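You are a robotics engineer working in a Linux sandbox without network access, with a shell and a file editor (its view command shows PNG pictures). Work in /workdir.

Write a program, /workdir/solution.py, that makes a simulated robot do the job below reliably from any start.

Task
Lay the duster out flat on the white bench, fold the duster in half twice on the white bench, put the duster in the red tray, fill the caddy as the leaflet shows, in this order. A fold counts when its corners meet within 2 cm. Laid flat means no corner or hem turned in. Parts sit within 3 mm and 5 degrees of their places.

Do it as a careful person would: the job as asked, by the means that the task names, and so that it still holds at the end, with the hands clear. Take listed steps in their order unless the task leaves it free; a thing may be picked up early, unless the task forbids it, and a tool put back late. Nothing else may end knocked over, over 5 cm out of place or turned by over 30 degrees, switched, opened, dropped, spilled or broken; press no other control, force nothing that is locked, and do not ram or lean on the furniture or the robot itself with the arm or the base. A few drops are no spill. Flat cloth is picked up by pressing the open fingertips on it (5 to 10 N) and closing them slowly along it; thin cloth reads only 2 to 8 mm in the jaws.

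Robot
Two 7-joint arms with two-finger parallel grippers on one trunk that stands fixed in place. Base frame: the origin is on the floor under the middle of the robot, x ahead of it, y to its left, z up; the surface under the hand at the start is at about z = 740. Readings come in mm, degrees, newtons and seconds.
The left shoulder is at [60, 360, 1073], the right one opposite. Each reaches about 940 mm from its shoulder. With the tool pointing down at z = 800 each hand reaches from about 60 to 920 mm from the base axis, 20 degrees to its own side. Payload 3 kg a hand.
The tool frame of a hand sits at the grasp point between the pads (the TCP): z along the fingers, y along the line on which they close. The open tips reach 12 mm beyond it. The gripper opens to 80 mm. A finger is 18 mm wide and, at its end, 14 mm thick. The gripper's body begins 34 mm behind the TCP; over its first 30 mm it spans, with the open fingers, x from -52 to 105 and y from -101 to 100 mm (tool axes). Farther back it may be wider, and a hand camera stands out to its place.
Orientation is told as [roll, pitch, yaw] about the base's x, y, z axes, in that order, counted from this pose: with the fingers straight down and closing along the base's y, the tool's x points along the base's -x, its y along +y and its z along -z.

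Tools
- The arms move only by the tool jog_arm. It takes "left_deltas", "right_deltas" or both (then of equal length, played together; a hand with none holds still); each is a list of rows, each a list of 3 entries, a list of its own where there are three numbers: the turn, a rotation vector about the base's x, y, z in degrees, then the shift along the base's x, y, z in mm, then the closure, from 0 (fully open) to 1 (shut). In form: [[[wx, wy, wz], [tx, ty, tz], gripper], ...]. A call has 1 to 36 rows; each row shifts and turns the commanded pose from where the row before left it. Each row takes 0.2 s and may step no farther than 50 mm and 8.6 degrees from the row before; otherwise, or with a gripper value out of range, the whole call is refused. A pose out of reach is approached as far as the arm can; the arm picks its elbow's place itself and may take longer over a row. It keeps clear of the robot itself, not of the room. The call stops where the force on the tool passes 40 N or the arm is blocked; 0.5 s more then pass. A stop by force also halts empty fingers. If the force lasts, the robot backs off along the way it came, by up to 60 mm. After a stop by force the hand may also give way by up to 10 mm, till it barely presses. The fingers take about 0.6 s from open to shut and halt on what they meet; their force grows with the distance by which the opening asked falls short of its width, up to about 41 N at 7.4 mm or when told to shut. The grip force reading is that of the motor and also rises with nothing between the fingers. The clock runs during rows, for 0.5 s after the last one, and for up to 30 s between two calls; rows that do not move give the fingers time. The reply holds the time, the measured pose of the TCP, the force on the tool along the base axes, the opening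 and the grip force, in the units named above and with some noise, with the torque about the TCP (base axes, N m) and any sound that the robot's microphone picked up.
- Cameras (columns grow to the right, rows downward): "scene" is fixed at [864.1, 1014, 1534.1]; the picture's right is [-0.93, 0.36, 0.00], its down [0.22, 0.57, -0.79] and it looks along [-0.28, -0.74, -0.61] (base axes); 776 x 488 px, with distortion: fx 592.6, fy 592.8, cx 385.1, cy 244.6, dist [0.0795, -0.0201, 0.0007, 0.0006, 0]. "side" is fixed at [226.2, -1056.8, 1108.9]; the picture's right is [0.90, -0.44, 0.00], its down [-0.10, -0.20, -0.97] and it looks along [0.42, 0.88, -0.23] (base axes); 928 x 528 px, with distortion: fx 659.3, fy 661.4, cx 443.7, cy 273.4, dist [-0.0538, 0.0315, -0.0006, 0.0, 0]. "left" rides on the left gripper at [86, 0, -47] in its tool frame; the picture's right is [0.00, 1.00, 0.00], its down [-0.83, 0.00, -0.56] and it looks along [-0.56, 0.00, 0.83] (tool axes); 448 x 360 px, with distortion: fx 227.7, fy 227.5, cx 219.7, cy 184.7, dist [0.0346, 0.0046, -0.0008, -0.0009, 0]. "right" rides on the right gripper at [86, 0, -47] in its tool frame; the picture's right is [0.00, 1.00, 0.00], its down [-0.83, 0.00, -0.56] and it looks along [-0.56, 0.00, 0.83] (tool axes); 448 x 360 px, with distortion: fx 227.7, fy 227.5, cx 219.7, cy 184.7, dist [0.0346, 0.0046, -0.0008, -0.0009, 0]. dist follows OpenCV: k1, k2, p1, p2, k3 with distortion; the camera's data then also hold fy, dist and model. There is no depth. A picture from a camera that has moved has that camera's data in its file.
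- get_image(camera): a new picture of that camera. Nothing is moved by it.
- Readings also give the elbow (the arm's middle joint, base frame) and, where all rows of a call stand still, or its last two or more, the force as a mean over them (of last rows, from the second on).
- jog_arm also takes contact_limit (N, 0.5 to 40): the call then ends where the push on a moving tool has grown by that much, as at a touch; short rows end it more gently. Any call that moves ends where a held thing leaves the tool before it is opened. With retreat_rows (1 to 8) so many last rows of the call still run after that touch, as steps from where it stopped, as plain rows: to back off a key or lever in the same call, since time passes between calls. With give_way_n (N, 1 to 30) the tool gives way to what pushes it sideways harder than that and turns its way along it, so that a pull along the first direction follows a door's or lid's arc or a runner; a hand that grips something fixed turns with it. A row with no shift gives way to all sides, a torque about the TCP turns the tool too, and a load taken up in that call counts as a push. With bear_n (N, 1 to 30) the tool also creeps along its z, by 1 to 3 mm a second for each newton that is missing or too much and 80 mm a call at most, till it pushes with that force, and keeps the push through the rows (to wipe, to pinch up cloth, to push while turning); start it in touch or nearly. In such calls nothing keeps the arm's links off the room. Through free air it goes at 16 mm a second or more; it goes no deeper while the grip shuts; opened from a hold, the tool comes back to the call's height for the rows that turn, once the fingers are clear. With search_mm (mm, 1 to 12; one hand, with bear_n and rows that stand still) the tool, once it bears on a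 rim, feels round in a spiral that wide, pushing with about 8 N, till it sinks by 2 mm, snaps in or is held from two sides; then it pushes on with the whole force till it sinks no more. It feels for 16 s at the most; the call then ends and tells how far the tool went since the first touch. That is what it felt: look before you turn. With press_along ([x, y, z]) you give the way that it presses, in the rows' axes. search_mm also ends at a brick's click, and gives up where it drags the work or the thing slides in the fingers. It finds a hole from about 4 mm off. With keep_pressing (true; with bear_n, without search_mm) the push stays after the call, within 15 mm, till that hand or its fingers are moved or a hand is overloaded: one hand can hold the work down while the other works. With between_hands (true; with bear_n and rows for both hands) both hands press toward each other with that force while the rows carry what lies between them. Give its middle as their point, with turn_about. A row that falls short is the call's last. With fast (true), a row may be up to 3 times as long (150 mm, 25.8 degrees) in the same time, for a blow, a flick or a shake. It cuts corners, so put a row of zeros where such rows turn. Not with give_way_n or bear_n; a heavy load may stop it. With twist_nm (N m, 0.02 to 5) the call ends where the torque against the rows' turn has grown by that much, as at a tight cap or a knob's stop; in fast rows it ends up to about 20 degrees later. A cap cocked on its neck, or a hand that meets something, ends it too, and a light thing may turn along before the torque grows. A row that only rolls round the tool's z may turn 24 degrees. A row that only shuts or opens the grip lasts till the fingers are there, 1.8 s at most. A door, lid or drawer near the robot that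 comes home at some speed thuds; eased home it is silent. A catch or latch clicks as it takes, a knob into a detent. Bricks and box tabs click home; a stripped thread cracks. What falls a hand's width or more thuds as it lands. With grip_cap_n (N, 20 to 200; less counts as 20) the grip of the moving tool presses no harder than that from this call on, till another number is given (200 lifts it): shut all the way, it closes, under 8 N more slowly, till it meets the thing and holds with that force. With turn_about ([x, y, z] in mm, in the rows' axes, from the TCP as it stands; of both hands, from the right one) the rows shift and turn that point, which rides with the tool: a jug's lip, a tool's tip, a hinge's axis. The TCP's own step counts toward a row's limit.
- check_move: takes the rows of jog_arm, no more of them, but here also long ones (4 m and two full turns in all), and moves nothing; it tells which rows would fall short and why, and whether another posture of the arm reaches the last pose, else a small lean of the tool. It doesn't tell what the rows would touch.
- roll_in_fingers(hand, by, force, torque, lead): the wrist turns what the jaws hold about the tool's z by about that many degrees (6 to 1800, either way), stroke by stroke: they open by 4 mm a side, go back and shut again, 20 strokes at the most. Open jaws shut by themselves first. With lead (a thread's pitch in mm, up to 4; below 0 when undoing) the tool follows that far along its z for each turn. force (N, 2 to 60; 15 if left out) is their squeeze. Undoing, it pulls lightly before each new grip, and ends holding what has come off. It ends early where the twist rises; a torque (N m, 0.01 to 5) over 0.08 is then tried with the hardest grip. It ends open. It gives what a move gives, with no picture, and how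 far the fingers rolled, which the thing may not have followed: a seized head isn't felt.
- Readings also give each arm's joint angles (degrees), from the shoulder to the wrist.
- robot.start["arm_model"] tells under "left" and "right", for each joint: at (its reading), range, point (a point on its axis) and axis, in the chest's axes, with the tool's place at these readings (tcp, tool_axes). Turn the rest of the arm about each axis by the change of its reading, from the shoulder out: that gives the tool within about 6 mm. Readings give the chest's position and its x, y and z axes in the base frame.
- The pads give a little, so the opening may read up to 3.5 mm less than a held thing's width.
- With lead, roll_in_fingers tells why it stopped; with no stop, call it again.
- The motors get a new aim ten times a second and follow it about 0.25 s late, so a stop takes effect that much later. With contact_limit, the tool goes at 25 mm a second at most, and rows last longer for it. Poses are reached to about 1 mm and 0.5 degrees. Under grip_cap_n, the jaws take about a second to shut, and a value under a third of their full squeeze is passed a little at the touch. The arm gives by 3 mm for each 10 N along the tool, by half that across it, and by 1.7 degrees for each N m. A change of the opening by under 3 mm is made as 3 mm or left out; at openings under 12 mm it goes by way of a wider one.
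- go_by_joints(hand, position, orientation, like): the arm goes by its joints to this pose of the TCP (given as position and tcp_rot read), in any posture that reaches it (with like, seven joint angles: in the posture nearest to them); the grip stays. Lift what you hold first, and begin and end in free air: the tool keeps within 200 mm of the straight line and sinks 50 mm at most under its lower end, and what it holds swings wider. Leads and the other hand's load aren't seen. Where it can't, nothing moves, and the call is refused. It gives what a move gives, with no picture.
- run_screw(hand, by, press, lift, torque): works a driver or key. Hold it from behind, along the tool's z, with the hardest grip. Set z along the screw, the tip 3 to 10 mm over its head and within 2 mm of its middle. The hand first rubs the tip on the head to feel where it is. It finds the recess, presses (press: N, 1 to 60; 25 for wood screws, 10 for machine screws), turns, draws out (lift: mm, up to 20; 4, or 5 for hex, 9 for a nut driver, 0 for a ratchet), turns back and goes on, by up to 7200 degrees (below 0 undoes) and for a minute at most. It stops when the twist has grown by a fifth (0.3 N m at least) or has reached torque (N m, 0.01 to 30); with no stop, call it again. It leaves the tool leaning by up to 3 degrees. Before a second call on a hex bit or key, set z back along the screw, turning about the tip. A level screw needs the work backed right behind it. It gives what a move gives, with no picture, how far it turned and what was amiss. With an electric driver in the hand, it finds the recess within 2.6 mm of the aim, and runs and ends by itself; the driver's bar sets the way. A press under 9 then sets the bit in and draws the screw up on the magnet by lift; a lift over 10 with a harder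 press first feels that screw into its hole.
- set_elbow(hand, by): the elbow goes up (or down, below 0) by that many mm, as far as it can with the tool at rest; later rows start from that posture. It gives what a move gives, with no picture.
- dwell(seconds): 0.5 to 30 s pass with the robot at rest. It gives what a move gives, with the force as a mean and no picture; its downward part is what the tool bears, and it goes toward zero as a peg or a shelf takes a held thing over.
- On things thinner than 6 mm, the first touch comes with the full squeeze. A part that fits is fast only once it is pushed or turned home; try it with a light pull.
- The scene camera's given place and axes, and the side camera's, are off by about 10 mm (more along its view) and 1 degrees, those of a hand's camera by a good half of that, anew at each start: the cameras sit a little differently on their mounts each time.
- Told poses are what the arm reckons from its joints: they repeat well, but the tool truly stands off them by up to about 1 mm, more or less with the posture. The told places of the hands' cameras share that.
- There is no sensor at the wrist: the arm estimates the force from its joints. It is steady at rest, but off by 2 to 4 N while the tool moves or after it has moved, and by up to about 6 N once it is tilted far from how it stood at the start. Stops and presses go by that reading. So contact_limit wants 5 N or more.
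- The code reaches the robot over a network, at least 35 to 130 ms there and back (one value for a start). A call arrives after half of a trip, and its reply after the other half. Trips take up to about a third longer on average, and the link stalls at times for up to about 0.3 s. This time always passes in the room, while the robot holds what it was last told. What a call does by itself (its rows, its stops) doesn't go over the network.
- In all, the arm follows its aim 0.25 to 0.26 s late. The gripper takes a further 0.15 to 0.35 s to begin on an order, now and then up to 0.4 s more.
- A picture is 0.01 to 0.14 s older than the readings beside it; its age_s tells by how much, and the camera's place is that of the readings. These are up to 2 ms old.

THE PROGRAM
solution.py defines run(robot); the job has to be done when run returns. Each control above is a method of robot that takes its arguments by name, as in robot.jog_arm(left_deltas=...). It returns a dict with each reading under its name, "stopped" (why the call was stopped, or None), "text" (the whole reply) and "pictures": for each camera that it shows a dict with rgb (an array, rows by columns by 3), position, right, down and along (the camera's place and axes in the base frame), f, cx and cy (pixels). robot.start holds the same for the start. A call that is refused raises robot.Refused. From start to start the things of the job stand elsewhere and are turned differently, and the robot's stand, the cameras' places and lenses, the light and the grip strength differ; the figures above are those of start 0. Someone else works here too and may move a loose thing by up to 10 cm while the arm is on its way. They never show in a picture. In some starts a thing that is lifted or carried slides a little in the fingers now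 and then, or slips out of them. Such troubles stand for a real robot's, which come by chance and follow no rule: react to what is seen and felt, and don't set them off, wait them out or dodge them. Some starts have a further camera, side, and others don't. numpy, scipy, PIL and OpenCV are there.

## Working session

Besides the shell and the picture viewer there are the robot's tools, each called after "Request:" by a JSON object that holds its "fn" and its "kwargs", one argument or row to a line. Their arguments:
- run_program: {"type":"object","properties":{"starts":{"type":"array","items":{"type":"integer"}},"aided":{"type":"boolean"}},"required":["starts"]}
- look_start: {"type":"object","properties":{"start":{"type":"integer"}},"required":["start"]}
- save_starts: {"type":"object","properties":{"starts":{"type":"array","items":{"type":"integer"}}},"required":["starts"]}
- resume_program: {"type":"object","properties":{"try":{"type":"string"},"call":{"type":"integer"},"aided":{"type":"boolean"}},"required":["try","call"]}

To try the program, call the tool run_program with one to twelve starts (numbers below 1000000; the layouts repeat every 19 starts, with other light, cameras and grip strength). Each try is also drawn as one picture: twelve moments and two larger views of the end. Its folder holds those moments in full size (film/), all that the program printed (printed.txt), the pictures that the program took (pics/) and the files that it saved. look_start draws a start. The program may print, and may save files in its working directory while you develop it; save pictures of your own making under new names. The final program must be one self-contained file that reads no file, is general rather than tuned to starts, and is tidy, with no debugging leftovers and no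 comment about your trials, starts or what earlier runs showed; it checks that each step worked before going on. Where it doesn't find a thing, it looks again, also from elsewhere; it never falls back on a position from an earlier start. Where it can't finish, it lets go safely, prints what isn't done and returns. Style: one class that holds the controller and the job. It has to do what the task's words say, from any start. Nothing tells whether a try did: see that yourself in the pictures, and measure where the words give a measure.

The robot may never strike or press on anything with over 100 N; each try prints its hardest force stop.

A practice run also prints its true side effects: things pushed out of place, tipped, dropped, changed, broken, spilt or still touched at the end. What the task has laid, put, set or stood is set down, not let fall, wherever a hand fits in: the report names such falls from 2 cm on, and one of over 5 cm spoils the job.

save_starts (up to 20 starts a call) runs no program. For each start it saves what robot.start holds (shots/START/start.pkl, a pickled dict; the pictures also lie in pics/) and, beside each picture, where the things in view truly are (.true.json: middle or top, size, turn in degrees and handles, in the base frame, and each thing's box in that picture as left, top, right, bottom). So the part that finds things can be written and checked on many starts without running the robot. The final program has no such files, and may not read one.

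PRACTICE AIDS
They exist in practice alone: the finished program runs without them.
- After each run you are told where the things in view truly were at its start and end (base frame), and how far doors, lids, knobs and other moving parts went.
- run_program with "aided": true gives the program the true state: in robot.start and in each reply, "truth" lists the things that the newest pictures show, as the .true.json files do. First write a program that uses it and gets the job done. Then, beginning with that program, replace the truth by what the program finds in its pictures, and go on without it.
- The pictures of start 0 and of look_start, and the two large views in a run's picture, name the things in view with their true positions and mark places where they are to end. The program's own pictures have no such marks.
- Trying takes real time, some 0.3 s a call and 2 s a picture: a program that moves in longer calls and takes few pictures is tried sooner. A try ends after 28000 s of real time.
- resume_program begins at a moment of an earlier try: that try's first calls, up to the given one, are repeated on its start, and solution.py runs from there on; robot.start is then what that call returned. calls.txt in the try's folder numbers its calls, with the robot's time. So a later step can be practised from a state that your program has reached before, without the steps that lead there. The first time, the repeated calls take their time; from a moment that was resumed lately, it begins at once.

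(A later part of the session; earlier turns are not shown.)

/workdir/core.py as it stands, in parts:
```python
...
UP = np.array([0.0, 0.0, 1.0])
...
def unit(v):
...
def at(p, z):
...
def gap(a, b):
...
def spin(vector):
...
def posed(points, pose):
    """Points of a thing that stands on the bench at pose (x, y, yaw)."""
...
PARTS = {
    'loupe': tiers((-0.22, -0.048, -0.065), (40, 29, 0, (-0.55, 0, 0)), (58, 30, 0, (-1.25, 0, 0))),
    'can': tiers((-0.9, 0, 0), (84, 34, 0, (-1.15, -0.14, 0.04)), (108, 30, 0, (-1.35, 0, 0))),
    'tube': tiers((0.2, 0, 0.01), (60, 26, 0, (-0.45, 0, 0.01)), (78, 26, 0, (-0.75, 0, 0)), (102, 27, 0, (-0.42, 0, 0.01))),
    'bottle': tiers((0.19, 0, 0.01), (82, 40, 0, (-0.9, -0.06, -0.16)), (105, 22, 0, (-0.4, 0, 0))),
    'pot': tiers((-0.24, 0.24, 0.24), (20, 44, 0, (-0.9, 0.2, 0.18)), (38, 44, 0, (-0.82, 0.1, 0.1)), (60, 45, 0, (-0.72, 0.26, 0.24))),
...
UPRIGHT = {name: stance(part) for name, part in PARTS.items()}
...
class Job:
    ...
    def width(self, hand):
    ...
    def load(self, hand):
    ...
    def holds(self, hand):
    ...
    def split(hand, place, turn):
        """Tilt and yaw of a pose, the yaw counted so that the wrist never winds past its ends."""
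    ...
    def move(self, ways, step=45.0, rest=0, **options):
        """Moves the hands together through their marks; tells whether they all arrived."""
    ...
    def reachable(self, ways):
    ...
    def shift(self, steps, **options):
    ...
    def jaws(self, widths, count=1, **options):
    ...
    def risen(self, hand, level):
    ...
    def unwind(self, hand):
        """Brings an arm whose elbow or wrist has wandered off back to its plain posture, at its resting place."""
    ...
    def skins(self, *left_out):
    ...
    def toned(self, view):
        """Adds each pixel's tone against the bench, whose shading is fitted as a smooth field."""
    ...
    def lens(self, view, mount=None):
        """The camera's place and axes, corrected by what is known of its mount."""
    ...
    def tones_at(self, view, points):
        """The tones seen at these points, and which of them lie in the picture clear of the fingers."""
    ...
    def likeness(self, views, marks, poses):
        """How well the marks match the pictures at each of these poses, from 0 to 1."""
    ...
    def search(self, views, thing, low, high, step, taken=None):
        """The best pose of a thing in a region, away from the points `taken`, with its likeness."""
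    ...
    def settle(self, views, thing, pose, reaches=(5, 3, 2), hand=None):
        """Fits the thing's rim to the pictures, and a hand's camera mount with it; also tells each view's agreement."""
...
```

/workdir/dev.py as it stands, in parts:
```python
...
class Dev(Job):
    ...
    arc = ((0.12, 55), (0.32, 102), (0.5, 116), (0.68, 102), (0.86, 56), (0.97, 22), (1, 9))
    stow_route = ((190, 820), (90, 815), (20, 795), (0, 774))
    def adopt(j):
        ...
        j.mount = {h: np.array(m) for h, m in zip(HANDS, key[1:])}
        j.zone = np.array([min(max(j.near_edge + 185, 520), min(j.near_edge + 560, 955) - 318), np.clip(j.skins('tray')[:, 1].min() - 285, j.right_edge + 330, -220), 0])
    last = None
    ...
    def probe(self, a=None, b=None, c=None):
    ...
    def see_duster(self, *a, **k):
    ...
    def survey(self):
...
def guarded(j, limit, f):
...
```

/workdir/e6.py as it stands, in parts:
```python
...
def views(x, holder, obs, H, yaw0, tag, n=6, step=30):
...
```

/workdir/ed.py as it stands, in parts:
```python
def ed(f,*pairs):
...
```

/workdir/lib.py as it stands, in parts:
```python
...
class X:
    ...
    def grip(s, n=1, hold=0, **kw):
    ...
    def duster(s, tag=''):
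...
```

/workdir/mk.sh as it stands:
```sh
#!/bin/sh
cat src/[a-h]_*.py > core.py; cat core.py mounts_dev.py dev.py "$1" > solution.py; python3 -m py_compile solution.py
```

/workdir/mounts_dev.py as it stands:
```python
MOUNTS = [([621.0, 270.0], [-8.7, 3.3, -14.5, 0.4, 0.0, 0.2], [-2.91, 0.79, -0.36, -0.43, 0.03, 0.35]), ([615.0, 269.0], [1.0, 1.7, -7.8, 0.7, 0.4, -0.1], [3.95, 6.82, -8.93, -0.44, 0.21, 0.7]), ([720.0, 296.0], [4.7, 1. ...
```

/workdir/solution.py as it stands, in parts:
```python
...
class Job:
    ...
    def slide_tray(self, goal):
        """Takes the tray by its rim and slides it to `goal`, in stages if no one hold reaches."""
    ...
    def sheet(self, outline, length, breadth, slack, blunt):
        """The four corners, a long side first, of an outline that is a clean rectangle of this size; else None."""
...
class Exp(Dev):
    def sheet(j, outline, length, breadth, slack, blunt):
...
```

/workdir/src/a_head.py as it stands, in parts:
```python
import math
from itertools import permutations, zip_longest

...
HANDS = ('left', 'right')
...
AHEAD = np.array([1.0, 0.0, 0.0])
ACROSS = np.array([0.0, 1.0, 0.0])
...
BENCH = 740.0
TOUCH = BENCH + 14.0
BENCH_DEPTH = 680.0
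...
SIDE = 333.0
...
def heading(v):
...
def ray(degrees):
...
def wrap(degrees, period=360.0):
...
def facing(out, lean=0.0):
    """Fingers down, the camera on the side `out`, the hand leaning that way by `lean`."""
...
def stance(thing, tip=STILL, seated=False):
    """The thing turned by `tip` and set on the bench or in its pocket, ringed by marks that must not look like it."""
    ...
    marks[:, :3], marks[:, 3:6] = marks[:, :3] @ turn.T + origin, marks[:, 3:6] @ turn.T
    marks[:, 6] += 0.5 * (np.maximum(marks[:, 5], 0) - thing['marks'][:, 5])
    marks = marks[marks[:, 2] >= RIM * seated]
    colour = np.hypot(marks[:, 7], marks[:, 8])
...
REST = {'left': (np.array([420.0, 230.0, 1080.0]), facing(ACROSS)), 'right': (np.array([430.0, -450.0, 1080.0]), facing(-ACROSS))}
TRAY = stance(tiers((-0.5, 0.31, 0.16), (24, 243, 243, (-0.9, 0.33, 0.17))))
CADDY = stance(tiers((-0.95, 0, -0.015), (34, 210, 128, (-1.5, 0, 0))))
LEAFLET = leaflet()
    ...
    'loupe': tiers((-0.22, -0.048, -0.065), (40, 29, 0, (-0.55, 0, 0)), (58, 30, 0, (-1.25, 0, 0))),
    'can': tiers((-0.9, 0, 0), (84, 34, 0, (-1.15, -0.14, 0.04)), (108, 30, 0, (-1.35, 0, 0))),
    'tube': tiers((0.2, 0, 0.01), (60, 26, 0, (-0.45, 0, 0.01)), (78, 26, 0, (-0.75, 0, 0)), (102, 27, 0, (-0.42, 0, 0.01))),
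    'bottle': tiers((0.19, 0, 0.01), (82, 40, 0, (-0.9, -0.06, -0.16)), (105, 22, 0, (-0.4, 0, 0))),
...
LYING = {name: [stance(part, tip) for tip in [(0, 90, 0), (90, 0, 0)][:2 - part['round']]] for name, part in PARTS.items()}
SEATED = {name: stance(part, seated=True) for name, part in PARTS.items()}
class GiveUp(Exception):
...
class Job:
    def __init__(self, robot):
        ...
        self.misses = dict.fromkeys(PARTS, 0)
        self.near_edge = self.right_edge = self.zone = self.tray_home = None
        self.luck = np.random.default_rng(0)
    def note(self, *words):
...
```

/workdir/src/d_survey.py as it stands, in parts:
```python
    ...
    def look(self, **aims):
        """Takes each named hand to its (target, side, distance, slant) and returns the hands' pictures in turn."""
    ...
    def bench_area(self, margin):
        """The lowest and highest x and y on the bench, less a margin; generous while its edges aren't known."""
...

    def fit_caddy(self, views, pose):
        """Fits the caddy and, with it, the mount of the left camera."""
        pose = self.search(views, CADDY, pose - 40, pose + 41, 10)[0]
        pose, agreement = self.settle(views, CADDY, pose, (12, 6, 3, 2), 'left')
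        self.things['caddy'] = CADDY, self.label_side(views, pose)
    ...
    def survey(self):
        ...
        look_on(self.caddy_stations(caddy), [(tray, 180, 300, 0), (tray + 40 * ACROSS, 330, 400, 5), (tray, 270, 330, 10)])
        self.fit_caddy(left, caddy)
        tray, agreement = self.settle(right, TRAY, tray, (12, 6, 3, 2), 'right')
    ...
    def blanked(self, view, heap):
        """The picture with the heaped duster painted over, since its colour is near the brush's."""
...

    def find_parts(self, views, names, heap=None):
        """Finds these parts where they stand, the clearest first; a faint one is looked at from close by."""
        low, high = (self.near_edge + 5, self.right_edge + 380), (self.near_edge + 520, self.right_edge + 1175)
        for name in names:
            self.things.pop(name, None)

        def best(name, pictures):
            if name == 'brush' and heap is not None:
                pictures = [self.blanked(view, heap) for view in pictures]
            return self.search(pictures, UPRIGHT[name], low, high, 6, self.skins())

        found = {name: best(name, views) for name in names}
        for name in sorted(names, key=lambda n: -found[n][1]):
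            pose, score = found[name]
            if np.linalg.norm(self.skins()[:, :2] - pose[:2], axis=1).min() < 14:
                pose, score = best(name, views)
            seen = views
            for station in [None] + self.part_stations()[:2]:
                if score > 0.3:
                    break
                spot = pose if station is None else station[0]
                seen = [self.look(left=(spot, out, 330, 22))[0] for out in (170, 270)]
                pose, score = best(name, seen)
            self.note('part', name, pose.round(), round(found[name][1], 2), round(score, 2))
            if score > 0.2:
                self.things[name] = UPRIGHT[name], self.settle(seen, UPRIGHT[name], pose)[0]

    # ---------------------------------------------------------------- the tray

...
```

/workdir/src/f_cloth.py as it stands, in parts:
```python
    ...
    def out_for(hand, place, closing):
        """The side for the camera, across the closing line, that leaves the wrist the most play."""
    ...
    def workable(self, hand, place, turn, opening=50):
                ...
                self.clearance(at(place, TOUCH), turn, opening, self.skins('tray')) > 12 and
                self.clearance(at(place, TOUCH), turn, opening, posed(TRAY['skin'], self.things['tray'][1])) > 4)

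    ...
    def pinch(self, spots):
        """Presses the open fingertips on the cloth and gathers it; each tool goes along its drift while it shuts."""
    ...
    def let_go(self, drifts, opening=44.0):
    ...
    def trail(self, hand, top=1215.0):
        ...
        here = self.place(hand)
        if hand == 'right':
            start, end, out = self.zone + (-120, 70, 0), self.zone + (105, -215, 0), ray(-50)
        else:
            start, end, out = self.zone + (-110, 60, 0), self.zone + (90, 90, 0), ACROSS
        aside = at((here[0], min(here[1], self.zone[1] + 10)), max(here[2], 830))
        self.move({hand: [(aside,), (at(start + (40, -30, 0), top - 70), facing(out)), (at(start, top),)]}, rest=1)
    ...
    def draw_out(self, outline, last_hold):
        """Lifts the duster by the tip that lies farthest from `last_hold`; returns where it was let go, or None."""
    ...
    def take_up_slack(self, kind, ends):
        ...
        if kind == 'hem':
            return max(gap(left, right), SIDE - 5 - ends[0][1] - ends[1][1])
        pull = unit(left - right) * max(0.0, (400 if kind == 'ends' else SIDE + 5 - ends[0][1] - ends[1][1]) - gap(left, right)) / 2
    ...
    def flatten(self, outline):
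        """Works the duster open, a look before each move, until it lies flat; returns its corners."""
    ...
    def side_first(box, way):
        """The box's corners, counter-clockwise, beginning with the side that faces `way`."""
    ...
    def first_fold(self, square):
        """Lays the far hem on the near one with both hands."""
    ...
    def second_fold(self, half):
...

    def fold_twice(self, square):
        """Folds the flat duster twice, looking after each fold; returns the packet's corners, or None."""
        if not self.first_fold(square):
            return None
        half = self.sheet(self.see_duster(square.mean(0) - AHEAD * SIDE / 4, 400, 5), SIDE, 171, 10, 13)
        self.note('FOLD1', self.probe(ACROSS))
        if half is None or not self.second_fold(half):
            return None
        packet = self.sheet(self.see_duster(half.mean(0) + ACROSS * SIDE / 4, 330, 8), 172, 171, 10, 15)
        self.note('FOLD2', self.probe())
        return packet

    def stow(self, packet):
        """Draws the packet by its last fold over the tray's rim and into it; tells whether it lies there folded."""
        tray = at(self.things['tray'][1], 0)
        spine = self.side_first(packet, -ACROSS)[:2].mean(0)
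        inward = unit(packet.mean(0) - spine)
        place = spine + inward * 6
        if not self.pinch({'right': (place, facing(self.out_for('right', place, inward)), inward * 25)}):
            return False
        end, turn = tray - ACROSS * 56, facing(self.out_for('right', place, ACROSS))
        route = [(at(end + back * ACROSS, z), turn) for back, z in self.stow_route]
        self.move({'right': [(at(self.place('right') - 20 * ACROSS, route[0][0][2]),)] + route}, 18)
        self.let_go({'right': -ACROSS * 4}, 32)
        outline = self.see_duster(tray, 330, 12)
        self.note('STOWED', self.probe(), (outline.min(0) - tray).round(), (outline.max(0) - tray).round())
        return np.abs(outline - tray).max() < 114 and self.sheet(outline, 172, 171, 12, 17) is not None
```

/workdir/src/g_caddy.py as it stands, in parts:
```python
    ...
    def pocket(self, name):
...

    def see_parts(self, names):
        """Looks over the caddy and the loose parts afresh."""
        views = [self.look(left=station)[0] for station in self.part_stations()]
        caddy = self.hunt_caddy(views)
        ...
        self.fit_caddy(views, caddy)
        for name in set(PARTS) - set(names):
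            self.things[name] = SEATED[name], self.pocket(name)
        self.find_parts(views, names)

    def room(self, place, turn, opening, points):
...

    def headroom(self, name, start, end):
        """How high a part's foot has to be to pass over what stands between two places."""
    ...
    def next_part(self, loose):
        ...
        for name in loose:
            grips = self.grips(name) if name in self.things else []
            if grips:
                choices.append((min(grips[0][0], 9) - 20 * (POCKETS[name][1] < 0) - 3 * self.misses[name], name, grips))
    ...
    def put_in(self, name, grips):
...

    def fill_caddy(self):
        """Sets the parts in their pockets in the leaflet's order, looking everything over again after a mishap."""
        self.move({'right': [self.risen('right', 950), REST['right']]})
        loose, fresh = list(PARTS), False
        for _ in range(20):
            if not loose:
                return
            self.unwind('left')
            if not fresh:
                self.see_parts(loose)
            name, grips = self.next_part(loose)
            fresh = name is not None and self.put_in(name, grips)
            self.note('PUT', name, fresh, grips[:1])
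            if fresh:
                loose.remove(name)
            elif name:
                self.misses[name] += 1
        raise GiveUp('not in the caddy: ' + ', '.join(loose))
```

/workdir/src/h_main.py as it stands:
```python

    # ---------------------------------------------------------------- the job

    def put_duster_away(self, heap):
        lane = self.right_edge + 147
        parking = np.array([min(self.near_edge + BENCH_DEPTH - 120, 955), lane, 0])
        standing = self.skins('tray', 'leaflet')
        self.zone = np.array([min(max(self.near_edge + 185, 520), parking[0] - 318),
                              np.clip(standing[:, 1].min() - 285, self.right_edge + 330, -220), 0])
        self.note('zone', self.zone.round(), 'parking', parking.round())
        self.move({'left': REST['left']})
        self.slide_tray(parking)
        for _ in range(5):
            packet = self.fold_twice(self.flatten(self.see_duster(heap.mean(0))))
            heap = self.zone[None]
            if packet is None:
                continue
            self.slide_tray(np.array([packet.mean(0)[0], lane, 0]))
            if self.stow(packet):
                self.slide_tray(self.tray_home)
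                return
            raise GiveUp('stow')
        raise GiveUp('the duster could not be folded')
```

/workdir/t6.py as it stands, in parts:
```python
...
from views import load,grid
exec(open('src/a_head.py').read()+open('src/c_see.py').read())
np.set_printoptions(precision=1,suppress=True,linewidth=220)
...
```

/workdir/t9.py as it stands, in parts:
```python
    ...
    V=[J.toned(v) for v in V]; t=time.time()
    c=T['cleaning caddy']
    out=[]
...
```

```bash
cd /workdir && cat > t13.py <<'E'
import glob,time,numpy as np,cv2
from views import load,grid
exec(open('core.py').read()); exec(open('mounts_dev.py').read())
D={n:{} for n in PARTS}
for d in sorted(glob.glob('runs/016_*')):
    V=[v for v in load(d) if v['camera']=='left'][:7]
    T=V[-1]['truth']; c=T['cleaning caddy']['centre']
    J=Job.__new__(Job); J.mount={'left':np.array(min(MOUNTS,key=lambda m:gap(m[0],c))[1])}
    V=[J.toned(v) for v in V]
    for n in PARTS:
        t=[t for k,t in T.items() if k.split()[-1]==n][0]; p=np.r_[t['centre'][:2],t['yaw']]
        p=J.settle(V,UPRIGHT[n],p)[0]
        H=PARTS[n]['height']
        for v in V:
            cam=J.lens(v)[0]; o=unit(at(cam-at(p,0),0))
            for z in range(6,int(H)-3,8):
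                m=PARTS[n]['marks']; m=m[m[:,5]<0.5]; m=m[np.abs(m[:,2]-z)<=np.abs(m[:,2]-z).min()+.1]
                P=posed(np.c_[m[:,:2],np.full(len(m),z)],p); N=m[:,3:6]@spin(p[2]*UP).T
                f=(N*unit(cam-P)).sum(1); k=f>0.4
                if k.any():
                    tn,s=J.tones_at(v,P[k]); D[n].setdefault(z,[]).extend(tn[s].tolist())
for n in D:
    print(n)
    for z,t in sorted(D[n].items()):
        t=np.array(t); print('  ',z,len(t),np.median(t,0).round(2),(np.subtract(*np.percentile(t,[84,16],axis=0))/2).round(2))
E
python3 t13.py 2>&1 | grep -v Warn
```

```text
loupe
   6 59 [-0.75 -0.   -0.  ] [0.18 0.01 0.  ]
   14 63 [-0.61 -0.   -0.  ] [0.13 0.   0.  ]
   22 65 [-0.52 -0.   -0.  ] [0.1 0.  0. ]
   30 64 [-0.43 -0.   -0.  ] [0.1 0.  0. ]
   38 65 [-0.51 -0.   -0.  ] [0.13 0.   0.  ]
   46 60 [-1.21  0.   -0.  ] [0.15 0.01 0.01]
   54 58 [-1.27  0.   -0.  ] [0.13 0.01 0.01]
can
   6 62 [-1.09 -0.08  0.02] [0.24 0.03 0.01]
   14 64 [-1.09 -0.11  0.03] [0.19 0.02 0.01]
   22 67 [-1.03 -0.11  0.03] [0.17 0.02 0.01]
   30 70 [-0.98 -0.12  0.03] [0.16 0.03 0.01]
   38 68 [-0.96 -0.13  0.04] [0.16 0.03 0.01]
   46 69 [-0.98 -0.14  0.04] [0.16 0.03 0.01]
   54 60 [-0.98 -0.15  0.04] [0.15 0.04 0.01]
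   62 58 [-1.09 -0.13  0.04] [0.18 0.03 0.01]
   70 57 [-0.81 -0.05  0.02] [0.26 0.02 0.01]
   78 55 [-1.17 -0.12  0.03] [0.19 0.04 0.01]
   86 55 [-1.11 -0.18  0.05] [0.18 0.03 0.01]
   94 53 [-1.21 -0.03  0.01] [0.16 0.02 0.01]
   102 54 [-1.22 -0.   -0.  ] [0.15 0.01 0.01]
tube
   6 46 [-0.49  0.    0.01] [0.17 0.   0.  ]
   14 45 [-0.42  0.    0.01] [0.17 0.   0.  ]
   22 41 [-0.36  0.    0.01] [0.17 0.   0.  ]
   30 82 [-0.37  0.    0.01] [0.18 0.   0.  ]
   38 39 [-0.26  0.    0.01] [0.16 0.   0.  ]
   46 37 [-0.24  0.    0.01] [0.16 0.   0.  ]
   54 36 [-0.23  0.    0.01] [0.17 0.   0.  ]
   62 37 [-0.29  0.    0.01] [0.18 0.   0.  ]
   70 38 [-0.67  0.   -0.01] [0.26 0.   0.01]
   78 36 [-0.76  0.   -0.01] [0.21 0.   0.01]
   86 39 [-0.26  0.    0.01] [0.21 0.   0.  ]
   94 38 [-0.18  0.    0.01] [0.15 0.   0.  ]
bottle
   6 59 [-0.9  -0.04 -0.11] [0.16 0.02 0.04]
   14 59 [-0.94 -0.05 -0.15] [0.15 0.01 0.03]
   22 64 [-0.9  -0.05 -0.15] [0.13 0.01 0.03]
   30 63 [-0.85 -0.05 -0.16] [0.12 0.01 0.03]
   38 62 [-0.81 -0.05 -0.16] [0.14 0.01 0.02]
   46 60 [-0.8  -0.05 -0.16] [0.13 0.01 0.02]
   54 57 [-0.79 -0.05 -0.16] [0.12 0.01 0.02]
   62 51 [-1.   -0.04 -0.13] [0.12 0.01 0.03]
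   70 54 [-0.8  -0.03 -0.08] [0.25 0.01 0.03]
   78 58 [-0.99 -0.07 -0.19] [0.21 0.01 0.03]
   86 60 [-0.52 -0.04 -0.11] [0.21 0.02 0.04]
   94 60 [-0.37 -0.   -0.01] [0.24 0.01 0.01]
pot
   6 59 [-0.88  0.14  0.13] [0.21 0.03 0.03]
   14 60 [-0.84  0.2   0.17] [0.18 0.02 0.03]
   22 61 [-0.88  0.17  0.15] [0.15 0.03 0.02]
   30 61 [-0.7   0.07  0.07] [0.18 0.02 0.02]
   38 61 [-0.9   0.15  0.13] [0.16 0.04 0.04]
   46 59 [-0.71  0.22  0.2 ] [0.15 0.03 0.04]
   54 58 [-0.63  0.25  0.22] [0.13 0.03 0.03]
block
   6 61 [-1.08  0.17  0.09] [0.21 0.05 0.03]
   14 61 [-1.19  0.22  0.12] [0.14 0.02 0.01]
   22 63 [-1.15  0.23  0.13] [0.15 0.02 0.01]
   30 63 [-1.12  0.23  0.13] [0.12 0.02 0.01]
   38 62 [-1.09  0.24  0.13] [0.14 0.02 0.01]
   46 61 [-1.04  0.24  0.13] [0.13 0.02 0.01]
   54 62 [-1.05  0.24  0.14] [0.15 0.02 0.01]
brush
   6 60 [-0.73  0.06  0.19] [0.19 0.01 0.04]
   14 56 [-0.72  0.07  0.22] [0.17 0.01 0.02]
   22 54 [-0.69  0.07  0.22] [0.11 0.01 0.02]
   30 64 [-0.65  0.07  0.22] [0.12 0.01 0.02]
   38 66 [-0.64  0.07  0.22] [0.11 0.01 0.02]
   46 67 [-0.63  0.08  0.22] [0.13 0.01 0.02]
   54 68 [-0.62  0.07  0.22] [0.14 0.01 0.02]
   62 63 [-0.62  0.08  0.23] [0.14 0.01 0.02]
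   70 54 [-0.69  0.08  0.26] [0.19 0.01 0.02]
   78 53 [-0.81  0.09  0.23] [0.13 0.01 0.02]
```

```bash
cd /workdir && python3 - <<'E'
from ed import ed
ed('a_head.py', "    marks[:, 6] += 0.5 * (np.maximum(marks[:, 5], 0) - thing['marks'][:, 5])\n",
"""    lit = np.maximum(marks[:, 5], 0) - thing['marks'][:, 5]
    marks[:, 6] += 0.5 * lit
    marks[:, 7:9] *= 1 + 0.3 * lit[:, None]
""", "(84, 34, 0, (-1.15, -0.14, 0.04)), (108, 30, 0, (-1.35, 0, 0))", "(64, 34, 0, (-1.05, -0.14, 0.04)), (76, 34, 0, (-0.9, -0.06, 0.02)),\n                 (88, 34, 0, (-1.15, -0.16, 0.04)), (108, 30, 0, (-1.3, 0, 0))",
"(60, 26, 0, (-0.45, 0, 0.01)), (78, 26, 0, (-0.75, 0, 0)), (102, 27, 0, (-0.42, 0, 0.01))", "(65, 26, 0, (-0.38, 0, 0.01)), (82, 26, 0, (-0.75, 0, 0)), (102, 27, 0, (-0.32, 0, 0.01))")
s=open('src/d_survey.py').read()
a=s.index('    def find_parts'); b=s.index('    # ---------------------------------------------------------------- the tray')
s=s[:a]+'''    def find_parts(self, views, names, heap=None):
        """Finds these parts, the clearest first; one that is faint or may have fallen is looked at from close by."""
        for name in names:
            self.things.pop(name, None)

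        def best(name, pictures):
            if name == 'brush' and heap is not None:
                pictures = [self.blanked(view, heap) for view in pictures]
            low, high = self.bench_area(8)
            return max(((thing,) + self.search(pictures, thing, low + (0, 300), high - (150, 0), 6, self.skins())
                        for thing in [UPRIGHT[name]] + LYING[name] * (self.misses[name] > 0)), key=lambda find: find[2])

        found = {name: best(name, views) for name in names}
        for name in sorted(names, key=lambda n: -found[n][2]):
            thing, pose, score = found[name]
            if np.linalg.norm(self.skins()[:, :2] - pose[:2], axis=1).min() < 14:
                thing, pose, score = best(name, views)
            seen = views
            for spot in [pose] + [(self.near_edge + x, y) for x, y in ((150, 140), (150, 440), (200, -100))]:
                if score > 0.3 and (seen is not views or not self.misses[name]):
                    break
                seen = [self.look(left=(spot, out, 330, 22))[0] for out in (150, 260)]
                thing, pose, score = best(name, seen)
            self.note('part', name, thing['upright'], pose.round(), round(found[name][2], 2), round(score, 2), self.probe(name, pose))
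            if score > 0.25:
                self.things[name] = thing, self.settle(seen, thing, pose)[0]

'''+s[b:]
open('src/d_survey.py','w').write(s)
ed('d_survey.py', '''    def fit_caddy(self, views, pose):
        """Fits the caddy and, with it, the mount of the left camera."""''', '''    def fit_caddy(self, views, pose, hand=None):''', "(12, 6, 3, 2), 'left')", "(12, 6, 3, 2), hand)", "self.fit_caddy(left, caddy)", "self.fit_caddy(left, caddy, 'left')")
ed('g_caddy.py', '''    def see_parts(self, names):
        """Looks over the caddy and the loose parts afresh."""
''', '''    def see_parts(self, loose):
        """Looks over the caddy and the parts afresh; returns those that aren't in their pockets."""
''', '''        for name in set(PARTS) - set(names):
            self.things[name] = SEATED[name], self.pocket(name)
        self.find_parts(views, names)
''', '''        seated = {name: self.likeness(views[-3:], SEATED[name]['marks'], self.pocket(name)[None])[0] for name in PARTS}
        self.note('seated', {n: (n not in loose, round(float(s), 2)) for n, s in seated.items()})
        loose = [name for name in PARTS if seated[name] < (0.42 if name in loose and self.misses[name] else 1 if name in loose else 0.12)]
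        for name in set(PARTS) - set(loose):
            self.things[name] = SEATED[name], self.pocket(name)
        self.find_parts(views, loose)
        return loose
''', '''    def headroom(self''', '''    def fallen_grips(self, name):
        """Ways to lift a fallen part and stand it on a free spot or, failing that, to lay it there turned to suit the hand."""
        part, pose = self.things[name]
        points, head = self.skins(name), spin(pose[2] * UP) @ part['turn'] @ UP
        opening = np.ptp(posed(part['hull'], pose) @ np.cross(UP, head)) + 22
        spots = np.array([(self.near_edge + x, y, 0) for x in range(110, 231, 30) for y in range(-60, 421, 30)], float)
        spot = spots[np.argmax(np.minimum(cKDTree(points[:, :2]).query(spots[:, :2])[0], 140) + spots[:, 1] / 100)]
        found = []
        for reach, lean, side in product((part['height'] - 14, part['height'] * 0.6), (50, 40, 20, 0, -20, -40), (1, -1)):
            place = posed(part['origin'], pose) + head * reach
            place, turn = at(place, max(place[2], BENCH + 17)), facing(head * side, lean * side)
            taking, stands = self.room(place, turn, opening, points), lean >= 40
            for bearing in range(0, 360, 30) if stands else [225 - heading(head)]:
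                put = at(spot, BENCH + reach) if stands else at(spot, place[2])
                put_turn = spin(bearing * UP) @ spin(90 * stands * np.cross(head, UP)) @ turn
                least = min(taking, self.room(put, put_turn, opening, points)) if taking > 1 else 0
                if least > 1:
                    found.append((min(least, 8) + 6 * stands + reach / 40 - abs(wrap(bearing)) / 100, place, turn, put, put_turn, opening))
        return sorted(found, key=lambda grip: -grip[0])

    def stand_up(self, grips):
        """Lifts a fallen part by the first of these grips that the arm can make, and sets it down again."""
        for _, place, turn, put, put_turn, opening in grips[:12] + grips[12::6]:
            down = [(at(place, 960), turn, 1 - opening / 80), (place + 40 * UP,)]
            over = [(at(place, 960),), (at(put, 960), put_turn), (put + 18 * UP,)]
            if self.reachable({'left': down + [(place,)] + over}):
                break
        else:
            return
        self.note('stand_up', place.round(), turn[:, 2].round(2), put.round(), put_turn[:, 2].round(2))
        if self.move({'left': [self.risen('left', 960)] + down}) and self.move({'left': (place,)}, 6, contact_limit=8):
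            self.jaws({'left': 0})
            self.note('gripped', self.width('left'))
            if self.holds('left') and not self.move({'left': over}, 25) and self.holds('left'):
                self.move({'left': [self.risen('left', 960), down[0][:2], (place + 18 * UP,)]}, 25)
            if self.holds('left'):
                self.shift({'left': -32 * UP}, step=3, contact_limit=6)
        self.jaws({'left': opening})
        self.move({'left': self.risen('left', 960)}, 20)
        self.move({'left': REST['left']})

    def headroom(self''', '''            grips = self.grips(name) if name in self.things else []
''', '''            grips = [] if name not in self.things else self.grips(name) if self.things[name][0]['upright'] else self.fallen_grips(name)
''')
s=open('src/g_caddy.py').read()
a=s.index('    def fill_caddy')
s=s[:a]+'''    def fill_caddy(self):
        """Sets the parts in their pockets in the leaflet's order, looking everything over after a mishap and at the end."""
        self.move({'right': [self.risen('right', 950), REST['right']]})
        loose, fresh = list(PARTS), False
        while True:
            self.unwind('left')
            if not (fresh and loose):
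                loose = self.see_parts(loose)
            if not loose:
                return
            hopeful = [name for name in loose if self.misses[name] < 7]
            if not hopeful:
                raise GiveUp('not in the caddy: ' + ', '.join(loose))
            name, grips = self.next_part(hopeful)
            upright = name is not None and self.things[name][0]['upright']
            fresh = upright and self.put_in(name, grips)
            if name is not None and not upright:
                self.stand_up(grips)
            self.note('PUT', name, upright, fresh, grips[0][0] if grips else None)
            for tried in [name] if name else hopeful:
                self.misses[tried] += 0.5 if fresh else 1 if name else 2
            if fresh:
                loose.remove(name)
'''
open('src/g_caddy.py','w').write(s)
ed('a_head.py', "import permutations, zip_longest", "import permutations, product, zip_longest")
E
./mk.sh e14.py; python3 t12.py 2>&1 | grep -v Warn | sed -n 2,16p
```

```text
loupe seated [0.68] [0.64]
can seated [0.26] [0.18]
tube seated [0.54] [0.54]
bottle seated [0.44] [0.42]
pot seated [0.] [0.]
block seated [0.] [0.]
brush seated [0.] [0.]
loupe [([913.0, 223.0, 18.0], 0.17, 0.57), ([365.0, 24.0, 191.0], 0.37, nan)] 1.0
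can [([407.0, 465.0, 28.0], 0.31, 0.44), ([417.0, 448.0, 120.0], 0.51, 0.73)] 1.3
tube [([769.0, 523.0, -1.0], 0.17, 0.75), ([782.0, 344.0, 5.0], 0.45, 0.4)] 1.1
bottle [([472.0, 180.0, 3.0], 0.1, 0.5), ([822.0, 313.0, 142.0], 0.16, 0.46)] 1.1
pot [([589.0, 391.0, 12.0], 0.55, 0.84), ([595.0, 398.0, 48.0], 0.43, 0.47)] 0.9
block [([458.0, 532.0, 159.0], 0.66, 0.87), ([444.0, 544.0, 158.0], 0.47, 0.74), ([452.0, 545.0, 32.0], 0.36, 0.46)] 1.9
brush [([466.0, 229.0, 142.0], 0.62, 0.69), ([613.0, -101.0, 218.0], 0.4, 0.66), ([613.0, -104.0, 302.0], 0.34, 0.59)] 2.1
[(-46, [-0.42, -0.16, 0.04]), (-30, [-0.32, -0.14, 0.03]), (-14, [-0.69, -0.25, 0.05]), (1, [-0.69, -0.22, 0.05]), (16, [-0.25, -0.03, 0.01]), (28, [-0.73, -0.21, 0.05]), (44, [-1.08, 0.0, -0.0])] [-0.55  -0.182  0.052]
```

```bash
cd /workdir && python3 - <<'E'
from ed import ed
ed('a_head.py', "CADDY = stance(", "TRAY_WALLS = TRAY['skin'][np.abs(TRAY['skin'][:, :2]).max(1) > 115]\nCADDY = stance(",
"self.near_edge = self.right_edge = self.zone = self.tray_home = None", "self.near_edge = self.right_edge = self.zone = self.parking = self.tray_home = None")
ed('f_cloth.py', "posed(TRAY['skin'], self.things['tray'][1])) > 4)", "posed(TRAY_WALLS, self.things['tray'][1])) > 3)",
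"""        if hand == 'right':
            start, end, out = self.zone + (-120, 70, 0), self.zone + (105, -215, 0), ray(-50)
        else:
            start, end, out = self.zone + (-110, 60, 0), self.zone + (90, 90, 0), ACROSS
""", """        if hand == 'right' and gap(self.things['tray'][1], self.parking) < 40:
            start, end, out = self.zone + (-120, 70, 0), self.zone + (105, -215, 0), ray(-50)
        else:
            start, end, out = self.zone + (-110, 60, 0), self.zone + (90, 90, 0), ACROSS if hand == 'left' else -ACROSS
""", "return max(gap(left, right), SIDE - 5 - ends[0][1] - ends[1][1])", "return SIDE - self.slack - ends[0][1] - ends[1][1]")
s=open('src/f_cloth.py').read()
a=s.index('    def fold_twice')
s=s[:a]+'''    def fold_twice(self, square):
        """Folds the flat duster twice, looking after the first fold; returns where the packet should lie, or None."""
        if not self.first_fold(square):
            return None
        half = self.sheet(self.see_duster(square.mean(0) - AHEAD * SIDE / 4, 380, 5), SIDE, 163, 12, 16)
        self.note('FOLD1', self.probe(ACROSS))
        if half is None or not self.second_fold(half):
            return None
        return half.mean(0) + ACROSS * SIDE / 4

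    def draw_in(self, packet):
        """Draws the packet by its last fold over the tray's rim and into it."""
        spine = self.side_first(packet, -ACROSS)[:2].mean(0)
        inward = unit(packet.mean(0) - spine)
        place = spine + inward * 6
        turn = facing(self.out_for('right', place, inward))
        if not self.workable('right', place, turn) or not self.pinch({'right': (place, turn, inward * 25)}):
            return
        end, turn = at(self.things['tray'][1], 0) - ACROSS * 54, facing(self.out_for('right', place, ACROSS))
        route = [(at(end + back * ACROSS, z), turn) for back, z in self.stow_route if back < place[1] - end[1] or not back]
        self.move({'right': [(at(self.place('right') - 20 * ACROSS, route[0][0][2]),)] + route}, 18)
        self.let_go({'right': -ACROSS * 4}, 32)

    def stow(self, near):
        """Brings the tray beside the packet and lays the packet in it; tells whether it lies there well folded."""
        for _ in range(4):
            outline = self.see_duster(near, 310, 9)
            packet = self.sheet(outline, 165, 165, 14, 18)
            self.note('PACKET', self.probe())
            if packet is None:
                return False
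            if np.abs(outline - at(self.things['tray'][1], 0)).max() < 116:
                return True
            self.slide_tray(np.array([packet.mean(0)[0], self.parking[1], 0]))
            self.draw_in(packet)
            near = self.things['tray'][1]
        return False
'''
open('src/f_cloth.py','w').write(s)
open('src/h_main.py','w').write('''
    # ---------------------------------------------------------------- the job

    def put_duster_away(self, near):
        """Clears room on the bench by sliding the tray aside, then flattens, folds and stows the duster."""
        self.parking = np.array([min(self.near_edge + BENCH_DEPTH - 120, 955), self.right_edge + 147, 0])
        standing = self.skins('tray', 'leaflet')
        self.zone = np.array([min(max(self.near_edge + 185, 520), self.parking[0] - 318),
                              np.clip(standing[:, 1].min() - 285, self.right_edge + 330, -220), 0])
        self.note('zone', self.zone.round(), 'parking', self.parking.round())
        self.move({'left': REST['left']})
        for _ in range(8):
            for _ in range(4):
                if self.tray_home is None or gap(self.things['tray'][1], self.parking) < 40:
                    break
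                outline = self.see_duster(near)
                if np.abs(outline - at(self.things['tray'][1], 0)).max(1).min() > 130:
                    break
                self.draw_out(outline, None)
            self.slide_tray(self.parking)
            packet = self.fold_twice(self.flatten(self.see_duster(near)))
            if packet is not None and self.stow(packet):
                return
            near = self.zone
        raise GiveUp('the duster is not folded and in the tray')

    def stand_clear(self):
        """Sets down whatever a hand still holds and takes both hands up and away."""
        for hand in HANDS:
            if self.holds(hand):
                self.move({hand: (at(self.place(hand), TOUCH + 10),)}, 5, contact_limit=6)
                self.jaws({hand: min(80, self.width(hand) + 30)})
            self.move({hand: self.risen(hand, 980)})
        self.move({h: REST[h] + (0.0,) for h in HANDS})

    def work(self):
        steps = ['lay the duster flat, fold it twice and put it in the tray', 'fill the caddy']
        try:
            heap = self.survey()
            try:
                self.put_duster_away(heap.mean(0))
                steps.pop(0)
            finally:
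                if self.tray_home is not None:
                    self.slide_tray(self.tray_home)
            self.fill_caddy()
            print('The job is done.')
        except (GiveUp, self.robot.Refused) as reason:
            print('Not done: %s (%s).' % ('; '.join(steps), reason))
        self.stand_clear()
''')
ed('/workdir/dev.py', "stow_route = ((190, 820), (90, 815), (20, 795), (0, 774))", "stow_route, slack = ((190, 820), (90, 815), (20, 795), (0, 774)), 5",
"        j.zone = np.array(", "        j.parking = j.things['tray'][1].copy()\n        j.zone = np.array(")
E
cat > e15.py <<'E'

class Exp(Dev):
    def setup(j):
        r = j.rng
        j.short = (25, 20)
        j.tilt = float(r.choice([0, 14]))
        j.stow_route = [((190, 820), (90, 815), (20, 795), (0, 774)), ((250, 850), (170, 868), (110, 860), (60, 835), (20, 798), (0, 774))][int(r.random() < 0.6)]
        j.topple = list(r.choice(list(PARTS), 2, replace=False))
        j.note('SETUP', j.tilt, j.stow_route, j.topple)
    def vary(j):
        j.slack = float(j.rng.choice([6, 22]))
    def laid(j, kind, ends):
        j.note('LAID', kind, 'slack', j.slack, round(gap(j.place('left'), j.place('right'))))
        j.last = dict(kind=kind, slack=j.slack, at={h: j.place(h) for h in HANDS})
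    def put_in(j, name, grips):
        if name not in j.topple: return super().put_in(name, grips)
        j.topple.remove(name)
        _, take, put, lean = grips[0]
        o = j.take(name, take, lean)
        if o is not None:
            d = unit(at(j.pocket(name), 0) - at(o, 0)); t = ray(j.rng.uniform(0, 360))
            j.move({'left': [(o + 70 * UP,), (o + 70 * UP + 15 * d, spin(28 * t) @ j.turn('left'))]}, 30)
            j.note('DROP', name)
        j.jaws({'left': 70}); j.move({'left': j.risen('left', 950)})
        return False
def run(robot):
    j = Exp(robot); j.setup()
    guarded(j, 3500, j.work)
E
./mk.sh e15.py && python3 -m pyflakes solution.py 2>/dev/null | head
```

```text
(no output)
```

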